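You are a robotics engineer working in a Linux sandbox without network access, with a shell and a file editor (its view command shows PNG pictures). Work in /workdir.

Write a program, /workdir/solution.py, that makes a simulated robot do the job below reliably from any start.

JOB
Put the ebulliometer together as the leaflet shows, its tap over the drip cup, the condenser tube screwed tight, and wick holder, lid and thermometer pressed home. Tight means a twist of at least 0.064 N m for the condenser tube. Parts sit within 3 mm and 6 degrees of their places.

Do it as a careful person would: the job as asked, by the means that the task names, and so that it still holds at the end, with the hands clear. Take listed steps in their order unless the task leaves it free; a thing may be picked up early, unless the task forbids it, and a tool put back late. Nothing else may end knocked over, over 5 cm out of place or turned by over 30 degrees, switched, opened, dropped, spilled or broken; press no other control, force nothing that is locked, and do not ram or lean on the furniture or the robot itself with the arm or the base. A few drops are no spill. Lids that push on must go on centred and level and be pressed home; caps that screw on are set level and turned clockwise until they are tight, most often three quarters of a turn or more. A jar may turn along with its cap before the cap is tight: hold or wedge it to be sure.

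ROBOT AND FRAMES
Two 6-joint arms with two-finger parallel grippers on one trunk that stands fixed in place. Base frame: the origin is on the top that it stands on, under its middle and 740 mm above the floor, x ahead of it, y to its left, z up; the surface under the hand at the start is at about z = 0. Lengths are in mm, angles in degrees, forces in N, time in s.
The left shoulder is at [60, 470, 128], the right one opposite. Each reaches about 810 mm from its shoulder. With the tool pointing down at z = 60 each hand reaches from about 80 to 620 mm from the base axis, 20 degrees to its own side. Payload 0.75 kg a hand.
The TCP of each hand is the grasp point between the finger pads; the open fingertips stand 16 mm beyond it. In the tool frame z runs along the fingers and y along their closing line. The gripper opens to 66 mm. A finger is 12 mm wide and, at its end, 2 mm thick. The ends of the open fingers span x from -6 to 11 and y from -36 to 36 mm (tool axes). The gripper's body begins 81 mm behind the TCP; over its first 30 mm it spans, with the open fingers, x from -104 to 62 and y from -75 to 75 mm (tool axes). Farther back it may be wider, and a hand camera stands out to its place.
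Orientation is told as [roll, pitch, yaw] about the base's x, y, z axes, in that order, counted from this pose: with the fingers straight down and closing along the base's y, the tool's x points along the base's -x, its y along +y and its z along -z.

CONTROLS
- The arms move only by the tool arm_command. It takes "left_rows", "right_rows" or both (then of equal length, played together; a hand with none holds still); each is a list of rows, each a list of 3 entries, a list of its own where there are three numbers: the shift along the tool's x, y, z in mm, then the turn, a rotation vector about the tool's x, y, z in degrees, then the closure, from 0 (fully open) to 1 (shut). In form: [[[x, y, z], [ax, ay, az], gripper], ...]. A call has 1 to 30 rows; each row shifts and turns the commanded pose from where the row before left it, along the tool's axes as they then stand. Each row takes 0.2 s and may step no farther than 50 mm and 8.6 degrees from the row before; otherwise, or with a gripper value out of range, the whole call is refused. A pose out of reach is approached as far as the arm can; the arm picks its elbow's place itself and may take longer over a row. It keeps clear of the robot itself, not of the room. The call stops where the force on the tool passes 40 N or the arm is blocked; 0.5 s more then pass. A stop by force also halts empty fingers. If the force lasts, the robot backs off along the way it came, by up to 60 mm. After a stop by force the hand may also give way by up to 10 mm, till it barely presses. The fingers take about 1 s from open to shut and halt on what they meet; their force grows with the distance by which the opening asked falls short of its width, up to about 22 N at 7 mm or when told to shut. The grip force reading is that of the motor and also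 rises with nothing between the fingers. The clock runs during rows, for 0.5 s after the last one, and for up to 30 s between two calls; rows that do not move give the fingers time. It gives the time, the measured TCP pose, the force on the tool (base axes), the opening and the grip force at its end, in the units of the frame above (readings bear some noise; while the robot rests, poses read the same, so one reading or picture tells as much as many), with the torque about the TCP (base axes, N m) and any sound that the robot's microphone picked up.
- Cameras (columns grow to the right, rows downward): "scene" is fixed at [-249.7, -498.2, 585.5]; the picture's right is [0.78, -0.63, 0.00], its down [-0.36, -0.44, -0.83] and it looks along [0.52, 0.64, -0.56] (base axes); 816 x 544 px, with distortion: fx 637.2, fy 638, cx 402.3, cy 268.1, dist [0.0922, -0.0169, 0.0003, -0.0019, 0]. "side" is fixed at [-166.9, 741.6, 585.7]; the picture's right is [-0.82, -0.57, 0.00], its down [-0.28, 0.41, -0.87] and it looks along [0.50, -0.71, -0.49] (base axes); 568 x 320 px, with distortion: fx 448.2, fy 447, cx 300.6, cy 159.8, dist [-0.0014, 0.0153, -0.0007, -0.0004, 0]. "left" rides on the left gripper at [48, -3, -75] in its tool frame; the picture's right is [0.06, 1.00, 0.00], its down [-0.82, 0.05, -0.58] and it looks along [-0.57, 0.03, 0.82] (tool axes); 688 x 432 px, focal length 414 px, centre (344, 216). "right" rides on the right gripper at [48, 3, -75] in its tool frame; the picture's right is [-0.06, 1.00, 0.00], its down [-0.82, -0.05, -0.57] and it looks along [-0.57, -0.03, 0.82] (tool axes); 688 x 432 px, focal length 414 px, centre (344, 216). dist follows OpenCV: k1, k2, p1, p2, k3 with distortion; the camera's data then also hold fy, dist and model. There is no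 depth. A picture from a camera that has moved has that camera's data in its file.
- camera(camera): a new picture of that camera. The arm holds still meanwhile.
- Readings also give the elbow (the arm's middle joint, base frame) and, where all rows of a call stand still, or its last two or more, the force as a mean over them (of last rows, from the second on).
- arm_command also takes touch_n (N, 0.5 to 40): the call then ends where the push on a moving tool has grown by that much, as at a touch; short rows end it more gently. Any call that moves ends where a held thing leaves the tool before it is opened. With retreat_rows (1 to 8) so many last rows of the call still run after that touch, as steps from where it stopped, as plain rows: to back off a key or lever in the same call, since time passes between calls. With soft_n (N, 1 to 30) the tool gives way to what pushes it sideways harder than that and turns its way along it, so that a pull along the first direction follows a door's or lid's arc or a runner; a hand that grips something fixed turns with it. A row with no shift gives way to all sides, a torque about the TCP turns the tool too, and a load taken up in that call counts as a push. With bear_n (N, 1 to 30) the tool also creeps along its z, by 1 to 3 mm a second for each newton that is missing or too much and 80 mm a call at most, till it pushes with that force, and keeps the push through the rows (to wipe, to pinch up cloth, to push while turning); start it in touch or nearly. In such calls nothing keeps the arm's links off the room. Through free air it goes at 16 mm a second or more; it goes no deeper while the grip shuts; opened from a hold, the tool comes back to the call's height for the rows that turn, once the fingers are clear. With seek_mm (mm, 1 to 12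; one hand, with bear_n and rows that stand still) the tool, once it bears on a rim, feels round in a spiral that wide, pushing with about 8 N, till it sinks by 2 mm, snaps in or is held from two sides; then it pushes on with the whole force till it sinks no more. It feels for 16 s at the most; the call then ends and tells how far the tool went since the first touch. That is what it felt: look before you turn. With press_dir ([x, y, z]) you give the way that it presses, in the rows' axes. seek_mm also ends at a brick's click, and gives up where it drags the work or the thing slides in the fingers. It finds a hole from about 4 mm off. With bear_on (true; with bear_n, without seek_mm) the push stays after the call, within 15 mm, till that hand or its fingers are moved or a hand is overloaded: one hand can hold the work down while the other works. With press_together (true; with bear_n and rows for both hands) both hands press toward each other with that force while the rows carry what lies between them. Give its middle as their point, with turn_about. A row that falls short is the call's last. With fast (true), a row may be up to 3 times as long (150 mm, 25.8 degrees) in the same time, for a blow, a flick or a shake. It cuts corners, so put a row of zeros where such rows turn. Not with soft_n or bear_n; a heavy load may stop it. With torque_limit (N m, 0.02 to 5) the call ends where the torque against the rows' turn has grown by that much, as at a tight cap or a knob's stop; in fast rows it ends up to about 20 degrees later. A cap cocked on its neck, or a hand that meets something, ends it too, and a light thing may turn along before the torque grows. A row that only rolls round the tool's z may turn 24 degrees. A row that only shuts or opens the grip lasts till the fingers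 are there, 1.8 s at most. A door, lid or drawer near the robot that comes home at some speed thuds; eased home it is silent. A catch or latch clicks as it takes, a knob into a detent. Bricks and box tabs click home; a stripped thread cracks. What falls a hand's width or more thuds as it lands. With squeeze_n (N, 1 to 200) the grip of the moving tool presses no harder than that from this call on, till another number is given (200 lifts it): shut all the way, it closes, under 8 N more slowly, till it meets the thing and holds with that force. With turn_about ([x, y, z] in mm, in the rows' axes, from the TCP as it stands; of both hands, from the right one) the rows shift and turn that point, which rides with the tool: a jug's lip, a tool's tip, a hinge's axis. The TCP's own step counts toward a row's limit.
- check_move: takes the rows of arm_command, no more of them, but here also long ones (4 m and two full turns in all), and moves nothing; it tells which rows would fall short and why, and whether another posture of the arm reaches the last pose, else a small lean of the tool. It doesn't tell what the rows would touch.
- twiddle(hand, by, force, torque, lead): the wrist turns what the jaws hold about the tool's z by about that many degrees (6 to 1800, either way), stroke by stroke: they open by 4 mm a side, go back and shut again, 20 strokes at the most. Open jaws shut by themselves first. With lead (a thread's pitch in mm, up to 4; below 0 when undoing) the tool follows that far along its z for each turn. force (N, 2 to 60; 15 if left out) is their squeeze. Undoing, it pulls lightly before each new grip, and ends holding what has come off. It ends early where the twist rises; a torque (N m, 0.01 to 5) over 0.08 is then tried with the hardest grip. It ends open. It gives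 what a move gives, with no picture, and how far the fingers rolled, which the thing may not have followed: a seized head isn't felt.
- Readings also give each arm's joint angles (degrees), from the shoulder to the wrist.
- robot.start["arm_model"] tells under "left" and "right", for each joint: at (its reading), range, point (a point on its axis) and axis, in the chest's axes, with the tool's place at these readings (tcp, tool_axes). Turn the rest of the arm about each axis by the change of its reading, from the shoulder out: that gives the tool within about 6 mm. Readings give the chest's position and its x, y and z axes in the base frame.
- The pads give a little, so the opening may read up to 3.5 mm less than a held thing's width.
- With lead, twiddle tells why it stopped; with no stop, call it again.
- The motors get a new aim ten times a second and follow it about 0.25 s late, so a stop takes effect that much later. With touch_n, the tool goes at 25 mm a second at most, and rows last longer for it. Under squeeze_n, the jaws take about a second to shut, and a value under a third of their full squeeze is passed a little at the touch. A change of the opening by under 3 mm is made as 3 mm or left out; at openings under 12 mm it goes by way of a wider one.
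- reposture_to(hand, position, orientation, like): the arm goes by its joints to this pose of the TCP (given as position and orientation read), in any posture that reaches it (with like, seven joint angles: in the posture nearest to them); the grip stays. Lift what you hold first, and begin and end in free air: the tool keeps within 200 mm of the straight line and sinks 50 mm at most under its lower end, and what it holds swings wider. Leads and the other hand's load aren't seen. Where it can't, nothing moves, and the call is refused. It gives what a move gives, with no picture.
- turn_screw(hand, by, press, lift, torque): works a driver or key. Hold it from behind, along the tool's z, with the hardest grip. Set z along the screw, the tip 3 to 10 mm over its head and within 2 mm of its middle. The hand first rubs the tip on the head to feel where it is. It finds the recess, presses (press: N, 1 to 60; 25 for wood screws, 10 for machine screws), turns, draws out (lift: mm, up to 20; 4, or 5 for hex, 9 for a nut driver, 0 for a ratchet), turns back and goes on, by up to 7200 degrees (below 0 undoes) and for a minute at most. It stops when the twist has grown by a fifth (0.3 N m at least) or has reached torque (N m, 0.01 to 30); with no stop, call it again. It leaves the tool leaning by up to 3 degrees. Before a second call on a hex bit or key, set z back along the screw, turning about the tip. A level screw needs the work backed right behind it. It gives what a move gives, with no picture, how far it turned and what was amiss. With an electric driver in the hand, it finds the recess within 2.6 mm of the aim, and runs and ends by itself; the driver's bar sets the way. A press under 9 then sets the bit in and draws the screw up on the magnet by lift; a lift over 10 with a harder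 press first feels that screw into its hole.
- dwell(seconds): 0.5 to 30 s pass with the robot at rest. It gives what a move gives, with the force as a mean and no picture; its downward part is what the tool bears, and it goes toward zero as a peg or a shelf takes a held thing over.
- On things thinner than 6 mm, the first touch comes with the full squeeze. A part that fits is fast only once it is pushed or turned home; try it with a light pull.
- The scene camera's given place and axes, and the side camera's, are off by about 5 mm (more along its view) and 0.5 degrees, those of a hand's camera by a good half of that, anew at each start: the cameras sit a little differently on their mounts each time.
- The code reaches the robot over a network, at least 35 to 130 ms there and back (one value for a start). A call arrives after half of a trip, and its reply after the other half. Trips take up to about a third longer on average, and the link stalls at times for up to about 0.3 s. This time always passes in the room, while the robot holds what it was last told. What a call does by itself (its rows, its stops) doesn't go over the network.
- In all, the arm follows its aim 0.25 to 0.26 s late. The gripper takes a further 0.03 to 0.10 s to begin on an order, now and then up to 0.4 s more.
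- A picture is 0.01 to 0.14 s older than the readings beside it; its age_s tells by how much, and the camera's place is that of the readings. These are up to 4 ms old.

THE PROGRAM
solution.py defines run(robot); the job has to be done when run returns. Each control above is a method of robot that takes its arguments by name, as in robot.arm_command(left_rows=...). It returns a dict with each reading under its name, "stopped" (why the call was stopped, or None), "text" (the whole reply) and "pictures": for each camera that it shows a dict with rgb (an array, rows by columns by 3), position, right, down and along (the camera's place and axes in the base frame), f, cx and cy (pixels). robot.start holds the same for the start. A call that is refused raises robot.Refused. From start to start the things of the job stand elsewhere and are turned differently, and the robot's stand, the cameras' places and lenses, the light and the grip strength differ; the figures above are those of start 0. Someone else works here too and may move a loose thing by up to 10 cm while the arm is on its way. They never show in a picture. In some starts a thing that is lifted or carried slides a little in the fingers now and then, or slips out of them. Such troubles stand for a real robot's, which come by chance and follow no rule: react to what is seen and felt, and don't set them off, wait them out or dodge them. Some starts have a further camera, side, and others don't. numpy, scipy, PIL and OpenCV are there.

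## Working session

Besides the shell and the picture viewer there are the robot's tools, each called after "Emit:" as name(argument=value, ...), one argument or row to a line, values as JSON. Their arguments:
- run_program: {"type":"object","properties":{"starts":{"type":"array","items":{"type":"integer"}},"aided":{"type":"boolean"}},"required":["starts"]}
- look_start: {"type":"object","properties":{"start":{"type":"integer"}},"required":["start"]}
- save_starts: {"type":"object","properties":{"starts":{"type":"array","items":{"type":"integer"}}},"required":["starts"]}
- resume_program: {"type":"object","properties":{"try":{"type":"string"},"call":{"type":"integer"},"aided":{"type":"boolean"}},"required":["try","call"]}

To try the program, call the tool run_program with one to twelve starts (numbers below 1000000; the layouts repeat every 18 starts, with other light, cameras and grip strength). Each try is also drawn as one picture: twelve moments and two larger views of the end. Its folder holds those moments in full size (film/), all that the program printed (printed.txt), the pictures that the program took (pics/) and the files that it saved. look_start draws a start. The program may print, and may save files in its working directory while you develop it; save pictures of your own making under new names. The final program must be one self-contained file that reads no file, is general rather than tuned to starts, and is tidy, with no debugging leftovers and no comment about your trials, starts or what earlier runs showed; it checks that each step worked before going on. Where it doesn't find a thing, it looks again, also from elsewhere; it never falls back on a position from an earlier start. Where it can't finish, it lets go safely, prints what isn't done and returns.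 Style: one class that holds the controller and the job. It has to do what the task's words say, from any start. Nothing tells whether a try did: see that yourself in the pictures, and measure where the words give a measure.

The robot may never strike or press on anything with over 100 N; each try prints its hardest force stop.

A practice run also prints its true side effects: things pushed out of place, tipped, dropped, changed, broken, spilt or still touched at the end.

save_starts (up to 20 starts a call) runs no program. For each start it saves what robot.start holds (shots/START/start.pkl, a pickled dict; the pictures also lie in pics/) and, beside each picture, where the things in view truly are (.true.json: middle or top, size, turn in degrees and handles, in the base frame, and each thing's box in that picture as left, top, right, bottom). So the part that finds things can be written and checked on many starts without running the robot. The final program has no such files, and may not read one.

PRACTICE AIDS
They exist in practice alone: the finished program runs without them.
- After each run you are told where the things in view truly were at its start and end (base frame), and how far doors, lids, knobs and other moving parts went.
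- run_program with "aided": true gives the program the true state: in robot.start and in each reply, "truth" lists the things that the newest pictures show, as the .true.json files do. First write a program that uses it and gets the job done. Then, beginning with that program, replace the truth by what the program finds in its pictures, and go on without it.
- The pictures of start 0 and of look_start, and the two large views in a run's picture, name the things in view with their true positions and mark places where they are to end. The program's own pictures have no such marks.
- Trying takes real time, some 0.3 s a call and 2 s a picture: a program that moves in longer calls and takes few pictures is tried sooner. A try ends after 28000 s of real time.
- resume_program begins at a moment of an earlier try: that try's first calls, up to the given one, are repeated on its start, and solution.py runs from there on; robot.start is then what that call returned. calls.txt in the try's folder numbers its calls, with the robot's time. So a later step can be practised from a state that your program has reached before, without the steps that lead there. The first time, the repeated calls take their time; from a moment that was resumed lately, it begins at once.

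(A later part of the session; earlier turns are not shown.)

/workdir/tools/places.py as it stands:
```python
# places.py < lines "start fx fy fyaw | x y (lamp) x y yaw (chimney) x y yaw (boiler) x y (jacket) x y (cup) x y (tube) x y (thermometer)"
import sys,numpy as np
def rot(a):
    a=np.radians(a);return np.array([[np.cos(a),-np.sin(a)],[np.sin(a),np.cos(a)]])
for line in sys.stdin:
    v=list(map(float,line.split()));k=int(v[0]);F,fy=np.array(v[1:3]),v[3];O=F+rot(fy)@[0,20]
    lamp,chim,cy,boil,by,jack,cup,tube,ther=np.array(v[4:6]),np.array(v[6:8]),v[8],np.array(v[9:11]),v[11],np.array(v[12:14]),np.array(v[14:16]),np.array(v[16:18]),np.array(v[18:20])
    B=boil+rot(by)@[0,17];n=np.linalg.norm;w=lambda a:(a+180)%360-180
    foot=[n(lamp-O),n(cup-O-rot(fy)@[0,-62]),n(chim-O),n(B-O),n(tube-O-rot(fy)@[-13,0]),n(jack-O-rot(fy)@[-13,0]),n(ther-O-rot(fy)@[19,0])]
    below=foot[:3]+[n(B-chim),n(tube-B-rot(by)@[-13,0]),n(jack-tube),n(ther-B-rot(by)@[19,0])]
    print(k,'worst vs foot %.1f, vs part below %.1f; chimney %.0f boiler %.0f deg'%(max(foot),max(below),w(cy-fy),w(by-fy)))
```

Emit:
run_program(
  starts=[396,397,398,399,400,401,402,403,404,405,406,407],
)

```text
start 396: the program ran to its end; ended at 882 s after 569 calls; force stops 0; side effects: none; picture: runs/055_start396/film.png
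truly, at the start (base frame, mm): ebulliometer foot middle [296.0, 75.0, 13.0], turned -175.0 degrees; spirit lamp middle [57.0, 181.0, 17.0], turned 129.0 degrees; slotted chimney middle [184.0, 220.0, 38.0], turned 87.0 degrees; copper boiler middle [430.0, 406.0, 47.0], turned 84.0 degrees; cooling jacket middle [424.0, -185.0, 31.0], turned 99.0 degrees; drip cup middle [170.0, 126.0, 19.0], turned -131.0 degrees; wick holder middle [297.0, -74.0, 38.0], turned -87.0 degrees; condenser tube middle [300.0, -139.0, 74.0], turned -87.0 degrees; jacket lid middle [150.0, -221.0, 7.0], turned -138.0 degrees; thermometer middle [304.0, -204.0, 105.0], turned -87.0 degrees; ebulliometer leaflet middle [518.0, 74.0, 133.0], turned -87.0 degrees; thermometer holder middle [300.0, -139.0, 17.0], turned -87.0 degrees
truly, at the end (base frame, mm): ebulliometer foot middle [296.0, 75.0, 13.0], turned -175.0 degrees; spirit lamp middle [299.0, 55.0, 32.0], turned -53.0 degrees; slotted chimney middle [298.0, 55.0, 53.0], turned -176.0 degrees; copper boiler middle [296.0, 72.0, 119.0], turned -175.0 degrees; cooling jacket middle [311.0, 57.0, 204.0], turned 82.0 degrees; drip cup middle [292.0, 116.0, 34.0], turned -120.0 degrees; wick holder middle [299.0, 55.0, 53.0], turned -24.0 degrees; condenser tube middle [311.0, 56.0, 199.0], turned 20.0 degrees; jacket lid middle [311.0, 57.0, 234.0], turned -51.0 degrees; thermometer middle [280.0, 53.0, 236.0], turned 37.0 degrees
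The ebulliometer is assembled.

start 397: the program ran to its end; ended at 895 s after 586 calls; force stops 0; side effects: none; picture: runs/055_start397/film.png
truly, at the start (base frame, mm): ebulliometer foot middle [266.0, -19.0, 13.0], turned -29.0 degrees; spirit lamp middle [238.0, 314.0, 17.0], turned -177.0 degrees; slotted chimney middle [199.0, 225.0, 38.0], turned 56.0 degrees; copper boiler middle [352.0, 179.0, 47.0], turned -91.0 degrees; cooling jacket middle [101.0, -90.0, 31.0], turned -5.0 degrees; drip cup middle [443.0, 99.0, 19.0], turned -134.0 degrees; wick holder middle [377.0, -224.0, 38.0], turned -85.0 degrees; condenser tube middle [383.0, -289.0, 74.0], turned -85.0 degrees; jacket lid middle [426.0, -133.0, 7.0], turned -74.0 degrees; thermometer middle [389.0, -354.0, 105.0], turned -85.0 degrees; thermometer holder middle [383.0, -289.0, 17.0], turned -85.0 degrees; ebulliometer leaflet middle [598.0, 13.0, 133.0], turned -94.0 degrees
truly, at the end (base frame, mm): ebulliometer foot middle [266.0, -19.0, 13.0], turned -29.0 degrees; spirit lamp middle [275.0, -3.0, 32.0], turned -89.0 degrees; slotted chimney middle [277.0, -2.0, 53.0], turned -30.0 degrees; copper boiler middle [267.0, -17.0, 119.0], turned -29.0 degrees; cooling jacket middle [265.0, 4.0, 204.0], turned -34.0 degrees; drip cup middle [246.0, -56.0, 34.0], turned -153.0 degrees; wick holder middle [275.0, -3.0, 53.0], turned -28.0 degrees; condenser tube middle [264.0, 4.0, 199.0], turned 75.0 degrees; jacket lid middle [265.0, 4.0, 234.0], turned -106.0 degrees; thermometer middle [292.0, -11.0, 236.0], turned 75.0 degrees; thermometer holder middle [383.0, -290.0, 17.0], turned -84.0 degrees
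The ebulliometer is assembled.

start 398: the program ran to its end; ended at 866 s after 579 calls; force stops 0; side effects: none; picture: runs/055_start398/film.png
truly, at the start (base frame, mm): ebulliometer foot middle [268.0, 20.0, 13.0], turned 107.0 degrees; spirit lamp middle [69.0, 301.0, 17.0], turned 177.0 degrees; slotted chimney middle [421.0, 173.0, 38.0], turned -158.0 degrees; copper boiler middle [287.0, 284.0, 47.0], turned 26.0 degrees; cooling jacket middle [360.0, -239.0, 31.0], turned 179.0 degrees; drip cup middle [54.0, 71.0, 19.0], turned -73.0 degrees; wick holder middle [269.0, -177.0, 38.0], turned -80.0 degrees; condenser tube middle [280.0, -241.0, 74.0], turned -80.0 degrees; jacket lid middle [59.0, -190.0, 7.0], turned -15.0 degrees; thermometer middle [292.0, -305.0, 105.0], turned -80.0 degrees; thermometer holder middle [280.0, -241.0, 17.0], turned -80.0 degrees; ebulliometer leaflet middle [584.0, -80.0, 133.0], turned -91.0 degrees
truly, at the end (base frame, mm): ebulliometer foot middle [268.0, 20.0, 13.0], turned 107.0 degrees; spirit lamp middle [250.0, 13.0, 32.0], turned 3.0 degrees; slotted chimney middle [249.0, 14.0, 53.0], turned 108.0 degrees; copper boiler middle [266.0, 19.0, 119.0], turned 107.0 degrees; cooling jacket middle [254.0, 3.0, 204.0], turned -59.0 degrees; drip cup middle [309.0, 31.0, 34.0], turned -58.0 degrees; wick holder middle [250.0, 13.0, 53.0], turned -28.0 degrees; condenser tube middle [254.0, 2.0, 199.0], turned 62.0 degrees; jacket lid middle [254.0, 3.0, 234.0], turned -122.0 degrees; thermometer middle [245.0, 32.0, 236.0], turned 47.0 degrees; thermometer holder middle [280.0, -243.0, 17.0], turned -80.0 degrees
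The ebulliometer is assembled.

start 399: the program ran to its end; ended at 1028 s after 656 calls; force stops 0; side effects: none; picture: runs/055_start399/film.png
truly, at the start (base frame, mm): ebulliometer foot middle [86.0, -221.0, 13.0], turned 31.0 degrees; spirit lamp middle [399.0, 134.0, 17.0], turned 35.0 degrees; slotted chimney middle [267.0, 260.0, 38.0], turned -65.0 degrees; copper boiler middle [284.0, 170.0, 47.0], turned 87.0 degrees; cooling jacket middle [398.0, -199.0, 31.0], turned 82.0 degrees; drip cup middle [39.0, 80.0, 19.0], turned 114.0 degrees; wick holder middle [289.0, -172.0, 38.0], turned -94.0 degrees; condenser tube middle [285.0, -237.0, 74.0], turned -94.0 degrees; jacket lid middle [199.0, -60.0, 7.0], turned 53.0 degrees; thermometer middle [281.0, -302.0, 105.0], turned -94.0 degrees; thermometer holder middle [285.0, -237.0, 17.0], turned -94.0 degrees
truly, at the end (base frame, mm): ebulliometer foot middle [86.0, -221.0, 13.0], turned 31.0 degrees; spirit lamp middle [75.0, -202.0, 32.0], turned 18.0 degrees; slotted chimney middle [76.0, -203.0, 53.0], turned 31.0 degrees; copper boiler middle [84.0, -219.0, 119.0], turned 30.0 degrees; cooling jacket middle [64.0, -210.0, 204.0], turned 129.0 degrees; drip cup middle [107.0, -256.0, 34.0], turned 148.0 degrees; wick holder middle [75.0, -202.0, 53.0], turned 121.0 degrees; condenser tube middle [64.0, -211.0, 199.0], turned 106.0 degrees; jacket lid middle [64.0, -210.0, 234.0], turned 72.0 degrees; thermometer middle [92.0, -194.0, 236.0], turned -59.0 degrees; thermometer holder middle [285.0, -239.0, 17.0], turned -94.0 degrees
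Trying again: the left arm was stopped: stopped in row 6 (left hand): the held thing left the tool; the commanded pose is now the measured one.
The ebulliometer is assembled.

start 400: the program ran to its end; ended at 967 s after 632 calls; force stops 0; side effects: none; picture: runs/055_start400/film.png
truly, at the start (base frame, mm): ebulliometer foot middle [298.0, 221.0, 13.0], turned -21.0 degrees; spirit lamp middle [286.0, 70.0, 17.0], turned -8.0 degrees; slotted chimney middle [107.0, 147.0, 38.0], turned 40.0 degrees; copper boiler middle [305.0, 504.0, 47.0], turned 62.0 degrees; cooling jacket middle [48.0, 229.0, 31.0], turned -158.0 degrees; drip cup middle [323.0, 589.0, 19.0], turned -8.0 degrees; wick holder middle [305.0, -87.0, 38.0], turned -80.0 degrees; condenser tube middle [317.0, -151.0, 74.0], turned -80.0 degrees; jacket lid middle [494.0, -184.0, 7.0], turned -27.0 degrees; thermometer middle [328.0, -215.0, 105.0], turned -80.0 degrees; thermometer holder middle [317.0, -151.0, 17.0], turned -80.0 degrees; ebulliometer leaflet middle [532.0, 300.0, 133.0], turned -88.0 degrees
truly, at the end (base frame, mm): ebulliometer foot middle [298.0, 221.0, 13.0], turned -21.0 degrees; spirit lamp middle [306.0, 238.0, 32.0], turned -155.0 degrees; slotted chimney middle [307.0, 239.0, 53.0], turned -21.0 degrees; copper boiler middle [299.0, 222.0, 119.0], turned -22.0 degrees; cooling jacket middle [294.0, 242.0, 204.0], turned -30.0 degrees; drip cup middle [284.0, 181.0, 34.0], turned 113.0 degrees; wick holder middle [306.0, 238.0, 53.0], turned -157.0 degrees; condenser tube middle [293.0, 243.0, 199.0], turned -127.0 degrees; jacket lid middle [294.0, 242.0, 234.0], turned -39.0 degrees; thermometer middle [323.0, 231.0, 236.0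], turned -112.0 degrees; ebulliometer leaflet middle [532.0, 300.0, 133.0], turned -88.0 degrees
The ebulliometer is assembled.

start 401: the program ran to its end; ended at 916 s after 572 calls; force stops 0; side effects: none; picture: runs/055_start401/film.png
truly, at the start (base frame, mm): ebulliometer foot middle [201.0, 195.0, 13.0], turned -144.0 degrees; spirit lamp middle [162.0, -1.0, 17.0], turned -122.0 degrees; slotted chimney middle [382.0, 187.0, 38.0], turned -94.0 degrees; copper boiler middle [366.0, 303.0, 47.0], turned -90.0 degrees; cooling jacket middle [386.0, 43.0, 31.0], turned 161.0 degrees; drip cup middle [279.0, 340.0, 19.0], turned 14.0 degrees; wick holder middle [355.0, -49.0, 38.0], turned -108.0 degrees; condenser tube middle [335.0, -110.0, 74.0], turned -108.0 degrees; jacket lid middle [159.0, -236.0, 7.0], turned 103.0 degrees; thermometer middle [315.0, -172.0, 105.0], turned -108.0 degrees; thermometer holder middle [335.0, -110.0, 17.0], turned -108.0 degrees; ebulliometer leaflet middle [598.0, 204.0, 133.0], turned -92.0 degrees
truly, at the end (base frame, mm): ebulliometer foot middle [201.0, 195.0, 13.0], turned -144.0 degrees; spirit lamp middle [211.0, 179.0, 32.0], turned 30.0 degrees; slotted chimney middle [212.0, 177.0, 53.0], turned -144.0 degrees; copper boiler middle [202.0, 192.0, 119.0], turned -144.0 degrees; cooling jacket middle [223.0, 186.0, 204.0], turned -138.0 degrees; drip cup middle [177.0, 228.0, 34.0], turned 120.0 degrees; wick holder middle [211.0, 179.0, 53.0], turned -158.0 degrees; condenser tube middle [222.0, 186.0, 199.0], turned -128.0 degrees; jacket lid middle [223.0, 186.0, 234.0], turned 83.0 degrees; thermometer middle [196.0, 168.0, 236.0], turned -160.0 degrees
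The ebulliometer is assembled.

start 402: the program ran to its end; ended at 950 s after 582 calls; force stops 0; side effects: none; picture: runs/055_start402/film.png
truly, at the start (base frame, mm): ebulliometer foot middle [295.0, 37.0, 13.0], turned -137.0 degrees; spirit lamp middle [423.0, 199.0, 17.0], turned 101.0 degrees; slotted chimney middle [246.0, 241.0, 38.0], turned -15.0 degrees; copper boiler middle [255.0, 372.0, 47.0], turned 102.0 degrees; cooling jacket middle [81.0, -23.0, 31.0], turned -88.0 degrees; drip cup middle [136.0, 275.0, 19.0], turned -112.0 degrees; wick holder middle [280.0, -117.0, 38.0], turned -104.0 degrees; condenser tube middle [264.0, -180.0, 74.0], turned -104.0 degrees; jacket lid middle [461.0, -220.0, 7.0], turned 84.0 degrees; thermometer middle [248.0, -243.0, 105.0], turned -104.0 degrees; thermometer holder middle [264.0, -180.0, 17.0], turned -104.0 degrees; ebulliometer leaflet middle [619.0, 125.0, 133.0], turned -82.0 degrees
truly, at the end (base frame, mm): ebulliometer foot middle [295.0, 37.0, 13.0], turned -137.0 degrees; spirit lamp middle [309.0, 23.0, 32.0], turned 23.0 degrees; slotted chimney middle [309.0, 22.0, 53.0], turned -138.0 degrees; copper boiler middle [297.0, 35.0, 119.0], turned -136.0 degrees; cooling jacket middle [318.0, 32.0, 204.0], turned -153.0 degrees; drip cup middle [268.0, 66.0, 34.0], turned 103.0 degrees; wick holder middle [309.0, 23.0, 53.0], turned 44.0 degrees; condenser tube middle [318.0, 31.0, 199.0], turned -47.0 degrees; jacket lid middle [318.0, 32.0, 234.0], turned 82.0 degrees; thermometer middle [295.0, 10.0, 236.0], turned 165.0 degrees
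Trying again: the cup does not show where it was.
The ebulliometer is assembled.

start 403: the program ran to its end; ended at 918 s after 586 calls; force stops 0; side effects: none; picture: runs/055_start403/film.png
truly, at the start (base frame, mm): ebulliometer foot middle [291.0, -119.0, 13.0], turned 55.0 degrees; spirit lamp middle [258.0, 271.0, 17.0], turned 46.0 degrees; slotted chimney middle [111.0, 23.0, 38.0], turned 50.0 degrees; copper boiler middle [274.0, 51.0, 47.0], turned 5.0 degrees; cooling jacket middle [97.0, -179.0, 31.0], turned 28.0 degrees; drip cup middle [354.0, 120.0, 19.0], turned -27.0 degrees; wick holder middle [390.0, -298.0, 38.0], turned -86.0 degrees; condenser tube middle [394.0, -363.0, 74.0], turned -86.0 degrees; jacket lid middle [73.0, -106.0, 7.0], turned 126.0 degrees; thermometer middle [399.0, -428.0, 105.0], turned -86.0 degrees; thermometer holder middle [394.0, -363.0, 17.0], turned -86.0 degrees
truly, at the end (base frame, mm): ebulliometer foot middle [291.0, -119.0, 13.0], turned 55.0 degrees; spirit lamp middle [275.0, -107.0, 32.0], turned -84.0 degrees; slotted chimney middle [275.0, -106.0, 53.0], turned 56.0 degrees; copper boiler middle [289.0, -116.0, 119.0], turned 56.0 degrees; cooling jacket middle [268.0, -117.0, 204.0], turned -98.0 degrees; drip cup middle [325.0, -144.0, 34.0], turned 30.0 degrees; condenser tube middle [267.0, -118.0, 199.0], turned 86.0 degrees; jacket lid middle [268.0, -117.0, 234.0], turned 9.0 degrees; thermometer middle [286.0, -92.0, 236.0], turned 72.0 degrees; thermometer holder middle [394.0, -364.0, 17.0], turned -85.0 degrees
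Trying again: the right arm was stopped: stopped in row 6 (right hand): the held thing left the tool; the commanded pose is now the measured one.
The ebulliometer is assembled.

start 404: the program ran to its end; ended at 891 s after 578 calls; force stops 0; side effects: none; picture: runs/055_start404/film.png
truly, at the start (base frame, mm): ebulliometer foot middle [208.0, -5.0, 13.0], turned -133.0 degrees; spirit lamp middle [394.0, 98.0, 17.0], turned 54.0 degrees; slotted chimney middle [83.0, 255.0, 38.0], turned -33.0 degrees; copper boiler middle [372.0, 250.0, 47.0], turned -84.0 degrees; cooling jacket middle [38.0, -261.0, 31.0], turned 50.0 degrees; drip cup middle [230.0, 344.0, 19.0], turned -46.0 degrees; wick holder middle [357.0, -116.0, 38.0], turned -71.0 degrees; condenser tube middle [379.0, -177.0, 74.0], turned -71.0 degrees; jacket lid middle [261.0, -240.0, 7.0], turned 69.0 degrees; thermometer middle [400.0, -239.0, 105.0], turned -71.0 degrees; thermometer holder middle [379.0, -177.0, 17.0], turned -71.0 degrees; ebulliometer leaflet middle [572.0, 0.0, 133.0], turned -83.0 degrees
truly, at the end (base frame, mm): ebulliometer foot middle [208.0, -5.0, 13.0], turned -133.0 degrees; spirit lamp middle [222.0, -20.0, 32.0], turned -20.0 degrees; slotted chimney middle [222.0, -19.0, 53.0], turned -134.0 degrees; copper boiler middle [209.0, -6.0, 119.0], turned -134.0 degrees; cooling jacket middle [231.0, -8.0, 204.0], turned -78.0 degrees; drip cup middle [177.0, 23.0, 34.0], turned -146.0 degrees; wick holder middle [222.0, -20.0, 53.0], turned 63.0 degrees; condenser tube middle [230.0, -8.0, 199.0], turned 61.0 degrees; jacket lid middle [231.0, -8.0, 234.0], turned 178.0 degrees; thermometer middle [209.0, -32.0, 236.0],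 turned 68.0 degrees
The ebulliometer is assembled.

start 405: the program ran to its end; ended at 1091 s after 701 calls; force stops 0; side effects: none; picture: runs/055_start405/film.png
truly, at the start (base frame, mm): ebulliometer foot middle [203.0, -34.0, 13.0], turned 110.0 degrees; spirit lamp middle [54.0, -184.0, 17.0], turned -1.0 degrees; slotted chimney middle [256.0, 244.0, 38.0], turned -171.0 degrees; copper boiler middle [377.0, 271.0, 47.0], turned 18.0 degrees; cooling jacket middle [214.0, -244.0, 31.0], turned 128.0 degrees; drip cup middle [165.0, 331.0, 19.0], turned 82.0 degrees; wick holder middle [416.0, -60.0, 38.0], turned -108.0 degrees; condenser tube middle [396.0, -122.0, 74.0], turned -108.0 degrees; jacket lid middle [118.0, 105.0, 7.0], turned 73.0 degrees; thermometer middle [376.0, -184.0, 105.0], turned -108.0 degrees; thermometer holder middle [396.0, -122.0, 17.0], turned -108.0 degrees; ebulliometer leaflet middle [572.0, -83.0, 133.0], turned -87.0 degrees
truly, at the end (base frame, mm): ebulliometer foot middle [203.0, -34.0, 13.0], turned 110.0 degrees; slotted chimney middle [184.0, -39.0, 53.0], turned 110.0 degrees; copper boiler middle [200.0, -35.0, 119.0], turned 109.0 degrees; cooling jacket middle [189.0, -52.0, 204.0], turned -97.0 degrees; drip cup middle [243.0, -19.0, 34.0], turned -22.0 degrees; condenser tube middle [188.0, -52.0, 199.0], turned 34.0 degrees; jacket lid middle [189.0, -52.0, 234.0], turned 14.0 degrees; thermometer middle [178.0, -22.0, 236.0], turned -101.0 degrees
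Trying again: the lid does not show where it was.
The ebulliometer is assembled.

start 406: the program ran to its end; ended at 912 s after 574 calls; force stops 0; side effects: none; picture: runs/055_start406/film.png
truly, at the start (base frame, mm): ebulliometer foot middle [209.0, -12.0, 13.0], turned -78.0 degrees; spirit lamp middle [139.0, -154.0, 17.0], turned -45.0 degrees; slotted chimney middle [206.0, 252.0, 38.0], turned -92.0 degrees; copper boiler middle [361.0, 270.0, 47.0], turned 107.0 degrees; cooling jacket middle [296.0, -211.0, 31.0], turned -161.0 degrees; drip cup middle [397.0, 169.0, 19.0], turned -96.0 degrees; wick holder middle [405.0, -125.0, 38.0], turned -101.0 degrees; condenser tube middle [393.0, -189.0, 74.0], turned -101.0 degrees; jacket lid middle [346.0, -35.0, 7.0], turned -87.0 degrees; thermometer middle [381.0, -252.0, 105.0], turned -101.0 degrees; thermometer holder middle [393.0, -189.0, 17.0], turned -101.0 degrees; ebulliometer leaflet middle [565.0, 62.0, 133.0], turned -94.0 degrees
truly, at the end (base frame, mm): ebulliometer foot middle [209.0, -12.0, 13.0], turned -78.0 degrees; spirit lamp middle [229.0, -6.0, 32.0], turned -111.0 degrees; slotted chimney middle [228.0, -8.0, 53.0], turned -78.0 degrees; copper boiler middle [212.0, -11.0, 119.0], turned -78.0 degrees; cooling jacket middle [225.0, 5.0, 204.0], turned -56.0 degrees; drip cup middle [169.0, -22.0, 34.0], turned 170.0 degrees; wick holder middle [229.0, -6.0, 53.0], turned 55.0 degrees; condenser tube middle [226.0, 5.0, 199.0], turned 43.0 degrees; jacket lid middle [225.0, 5.0, 234.0], turned -49.0 degrees; thermometer middle [234.0, -27.0, 236.0], turned 42.0 degrees
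The ebulliometer is assembled.

start 407: the program ran to its end; ended at 870 s after 579 calls; force stops 0; side effects: none; picture: runs/055_start407/film.png
truly, at the start (base frame, mm): ebulliometer foot middle [345.0, 61.0, 13.0], turned -177.0 degrees; spirit lamp middle [426.0, 327.0, 17.0], turned 154.0 degrees; slotted chimney middle [187.0, 166.0, 38.0], turned -133.0 degrees; copper boiler middle [349.0, 279.0, 47.0], turned -172.0 degrees; cooling jacket middle [199.0, -37.0, 31.0], turned 147.0 degrees; drip cup middle [257.0, 287.0, 19.0], turned -86.0 degrees; wick holder middle [447.0, -102.0, 38.0], turned -108.0 degrees; condenser tube middle [427.0, -164.0, 74.0], turned -108.0 degrees; jacket lid middle [128.0, -145.0, 7.0], turned -25.0 degrees; thermometer middle [407.0, -226.0, 105.0], turned -108.0 degrees; thermometer holder middle [427.0, -164.0, 17.0], turned -108.0 degrees; ebulliometer leaflet middle [626.0, 197.0, 133.0], turned -82.0 degrees
truly, at the end (base frame, mm): ebulliometer foot middle [345.0, 61.0, 13.0], turned -177.0 degrees; spirit lamp middle [347.0, 42.0, 32.0], turned -142.0 degrees; slotted chimney middle [345.0, 40.0, 53.0], turned -177.0 degrees; copper boiler middle [345.0, 58.0, 119.0], turned -177.0 degrees; cooling jacket middle [359.0, 41.0, 204.0], turned 112.0 degrees; drip cup middle [342.0, 101.0, 34.0], turned -30.0 degrees; wick holder middle [347.0, 42.0, 53.0], turned -43.0 degrees; condenser tube middle [359.0, 41.0, 199.0], turned -81.0 degrees; jacket lid middle [359.0, 41.0, 234.0], turned -94.0 degrees; thermometer middle [326.0, 40.0, 236.0], turned -70.0 degrees
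Trying again: the cup does not show where it was.
The ebulliometer is assembled.
```

```bash
cd /workdir && python3 tools/places.py <<'EOF'
396 296 75 -175 299 55 298 55 -176 296 72 -175 311 57 292 116 311 56 280 53
397 266 -19 -29 275 -3 277 -2 -30 267 -17 -29 265 4 246 -56 264 4 292 -11
398 268 20 107 250 13 249 14 108 266 19 107 254 3 309 31 254 2 245 32
399 86 -221 31 75 -202 76 -203 31 84 -219 30 64 -210 107 -256 64 -211 92 -194
400 298 221 -21 306 238 307 239 -21 299 222 -22 294 242 284 181 293 243 323 231
401 201 195 -144 211 179 212 177 -144 202 192 -144 223 186 177 228 222 186 196 168
402 295 37 -137 309 23 309 22 -138 297 35 -136 318 32 268 66 318 31 295 10
403 291 -119 55 275 -107 275 -106 56 289 -116 56 268 -117 325 -144 267 -118 286 -92
404 208 -5 -133 222 -20 222 -19 -134 209 -6 -134 231 -8 177 23 230 -8 209 -32
405 203 -34 110 184 -41 184 -39 110 200 -35 109 189 -52 243 -19 188 -52 178 -22
406 209 -12 -78 229 -6 228 -8 -78 212 -11 -78 225 5 169 -22 226 5 234 -27
407 345 61 -177 347 42 345 40 -177 345 58 -177 359 41 342 101 359 41 326 40
EOF
cat tools/slipview.py | head -40; python3 tools/slipview.py runs/055_start399 runs/055_start403 runs/055_start405
```

```text
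396 worst vs foot 1.3, vs part below 1.5; chimney -1 boiler 0 deg
397 worst vs foot 1.6, vs part below 1.8; chimney -1 boiler 0 deg
398 worst vs foot 1.8, vs part below 1.6; chimney 1 boiler 0 deg
399 worst vs foot 2.0, vs part below 2.0; chimney 0 boiler -1 deg
400 worst vs foot 2.5, vs part below 2.0; chimney 0 boiler -1 deg
401 worst vs foot 2.0, vs part below 2.0; chimney 0 boiler 0 deg
402 worst vs foot 2.4, vs part below 2.4; chimney -1 boiler 1 deg
403 worst vs foot 1.6, vs part below 1.6; chimney 1 boiler 1 deg
404 worst vs foot 1.9, vs part below 1.5; chimney -1 boiler -1 deg
405 worst vs foot 1.9, vs part below 1.9; chimney 0 boiler -1 deg
406 worst vs foot 1.9, vs part below 1.9; chimney 0 boiler 0 deg
407 worst vs foot 2.1, vs part below 2.1; chimney 0 boiler 0 deg
# slipview.py run... : for unaided runs, the pictures round each relocation (a run of camera calls with long computing gaps)
import sys,glob,cv2,numpy as np
rows=[]
for d in sys.argv[1:]:
    L=[l.split() for l in open('runs/'+d+'/calls.txt') if l[0].isdigit()]
    cams=[(int(l[0]),float(l[1]),k) for k,l in enumerate(L) if 'camera' in l]
    P=[p for p in sorted(glob.glob('runs/'+d+'/pics/*.png'),key=lambda p:int(p.split('/')[-1].split('_')[0])) if not p.split('/')[-1].startswith('000')]
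    hand=[p[-8:] for p in P]
    ev=[i for i in range(26,len(P)-2) if cams[i][2]+1<len(L) and float(L[cams[i][2]+1][1])-cams[i][1]>11 and cams[i][2]-cams[i-1][2]<=4 and cams[i-1][2]-cams[i-2][2]<=5]
    print(d,len(cams),len(P),[(i,cams[i][1]) for i in ev])
    for i in ev:
        ims=[]
        for j in (i-5,i-4,i-3,i-1,i+1):
            im=cv2.resize(cv2.imread(P[j]),(344,216),interpolation=cv2.INTER_AREA)[::-1,::-1].copy();cv2.putText(im,'%s %.0fs'%(d[-3:],cams[j][1]),(4,16),0,0.55,(0,0,255),2);ims.append(im)
        rows.append(np.hstack(ims))
cv2.imwrite('view/a.png',np.vstack(rows))Traceback (most recent call last):
  File "/workdir/tools/slipview.py", line 5, in <module>
    L=[l.split() for l in open('runs/'+d+'/calls.txt') if l[0].isdigit()]
                          ~~~~^^^^^^^^^^^^^^^^^^^^^^^^
FileNotFoundError: [Errno 2] No such file or directory: 'runs/runs/055_start399/calls.txt'
```

View /workdir/runs/055_start405/film.png

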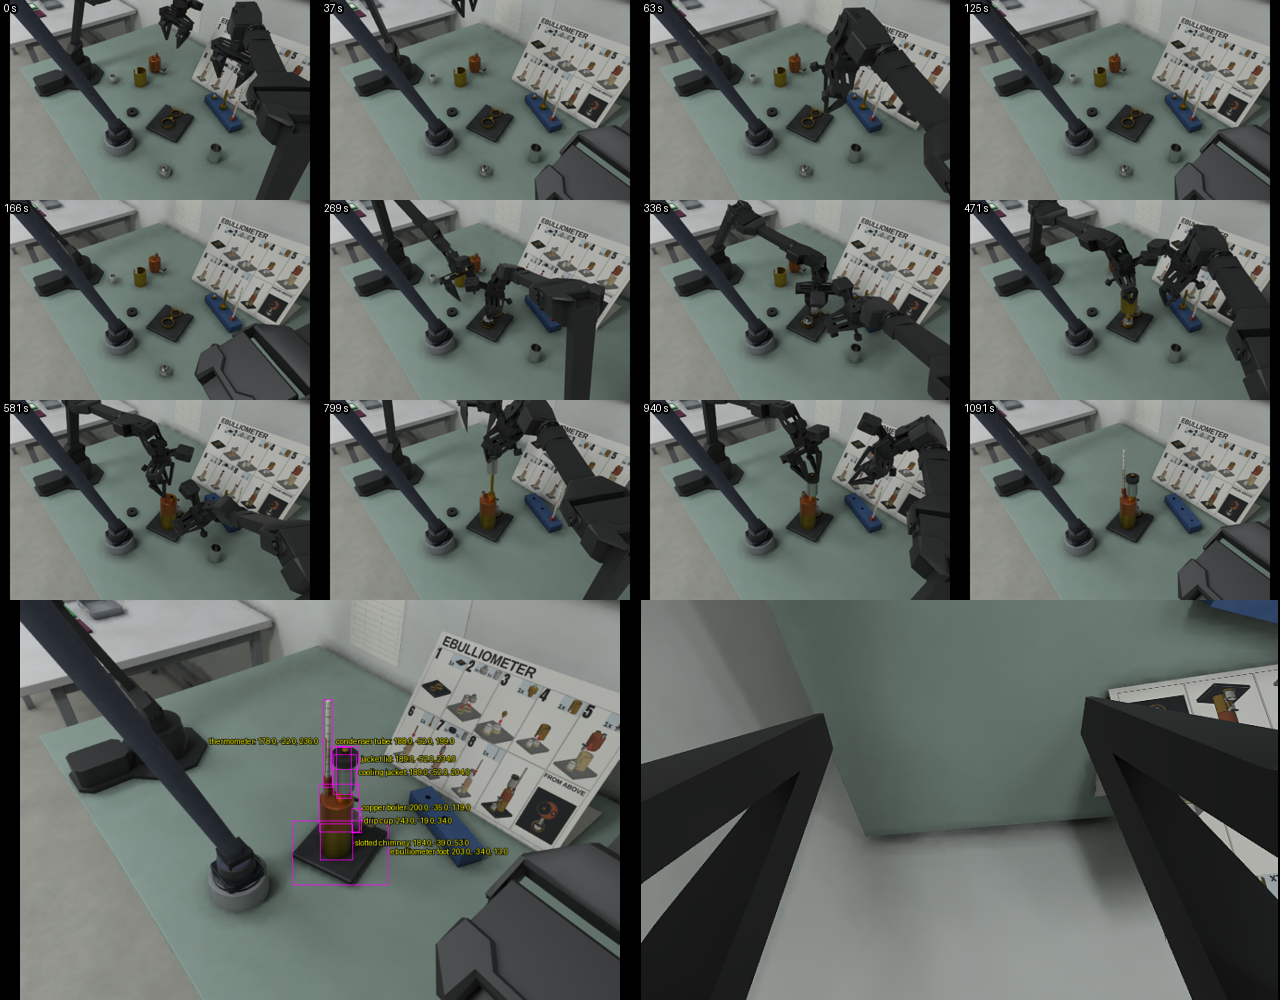

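```bash
cd /workdir && python3 tools/slipview.py 055_start399 055_start403 055_start405
```

```text
055_start399 157 157 [(67, 415.3)]
055_start403 142 142 [(106, 680.5)]
055_start405 188 188 [(46, 204.6)]
```

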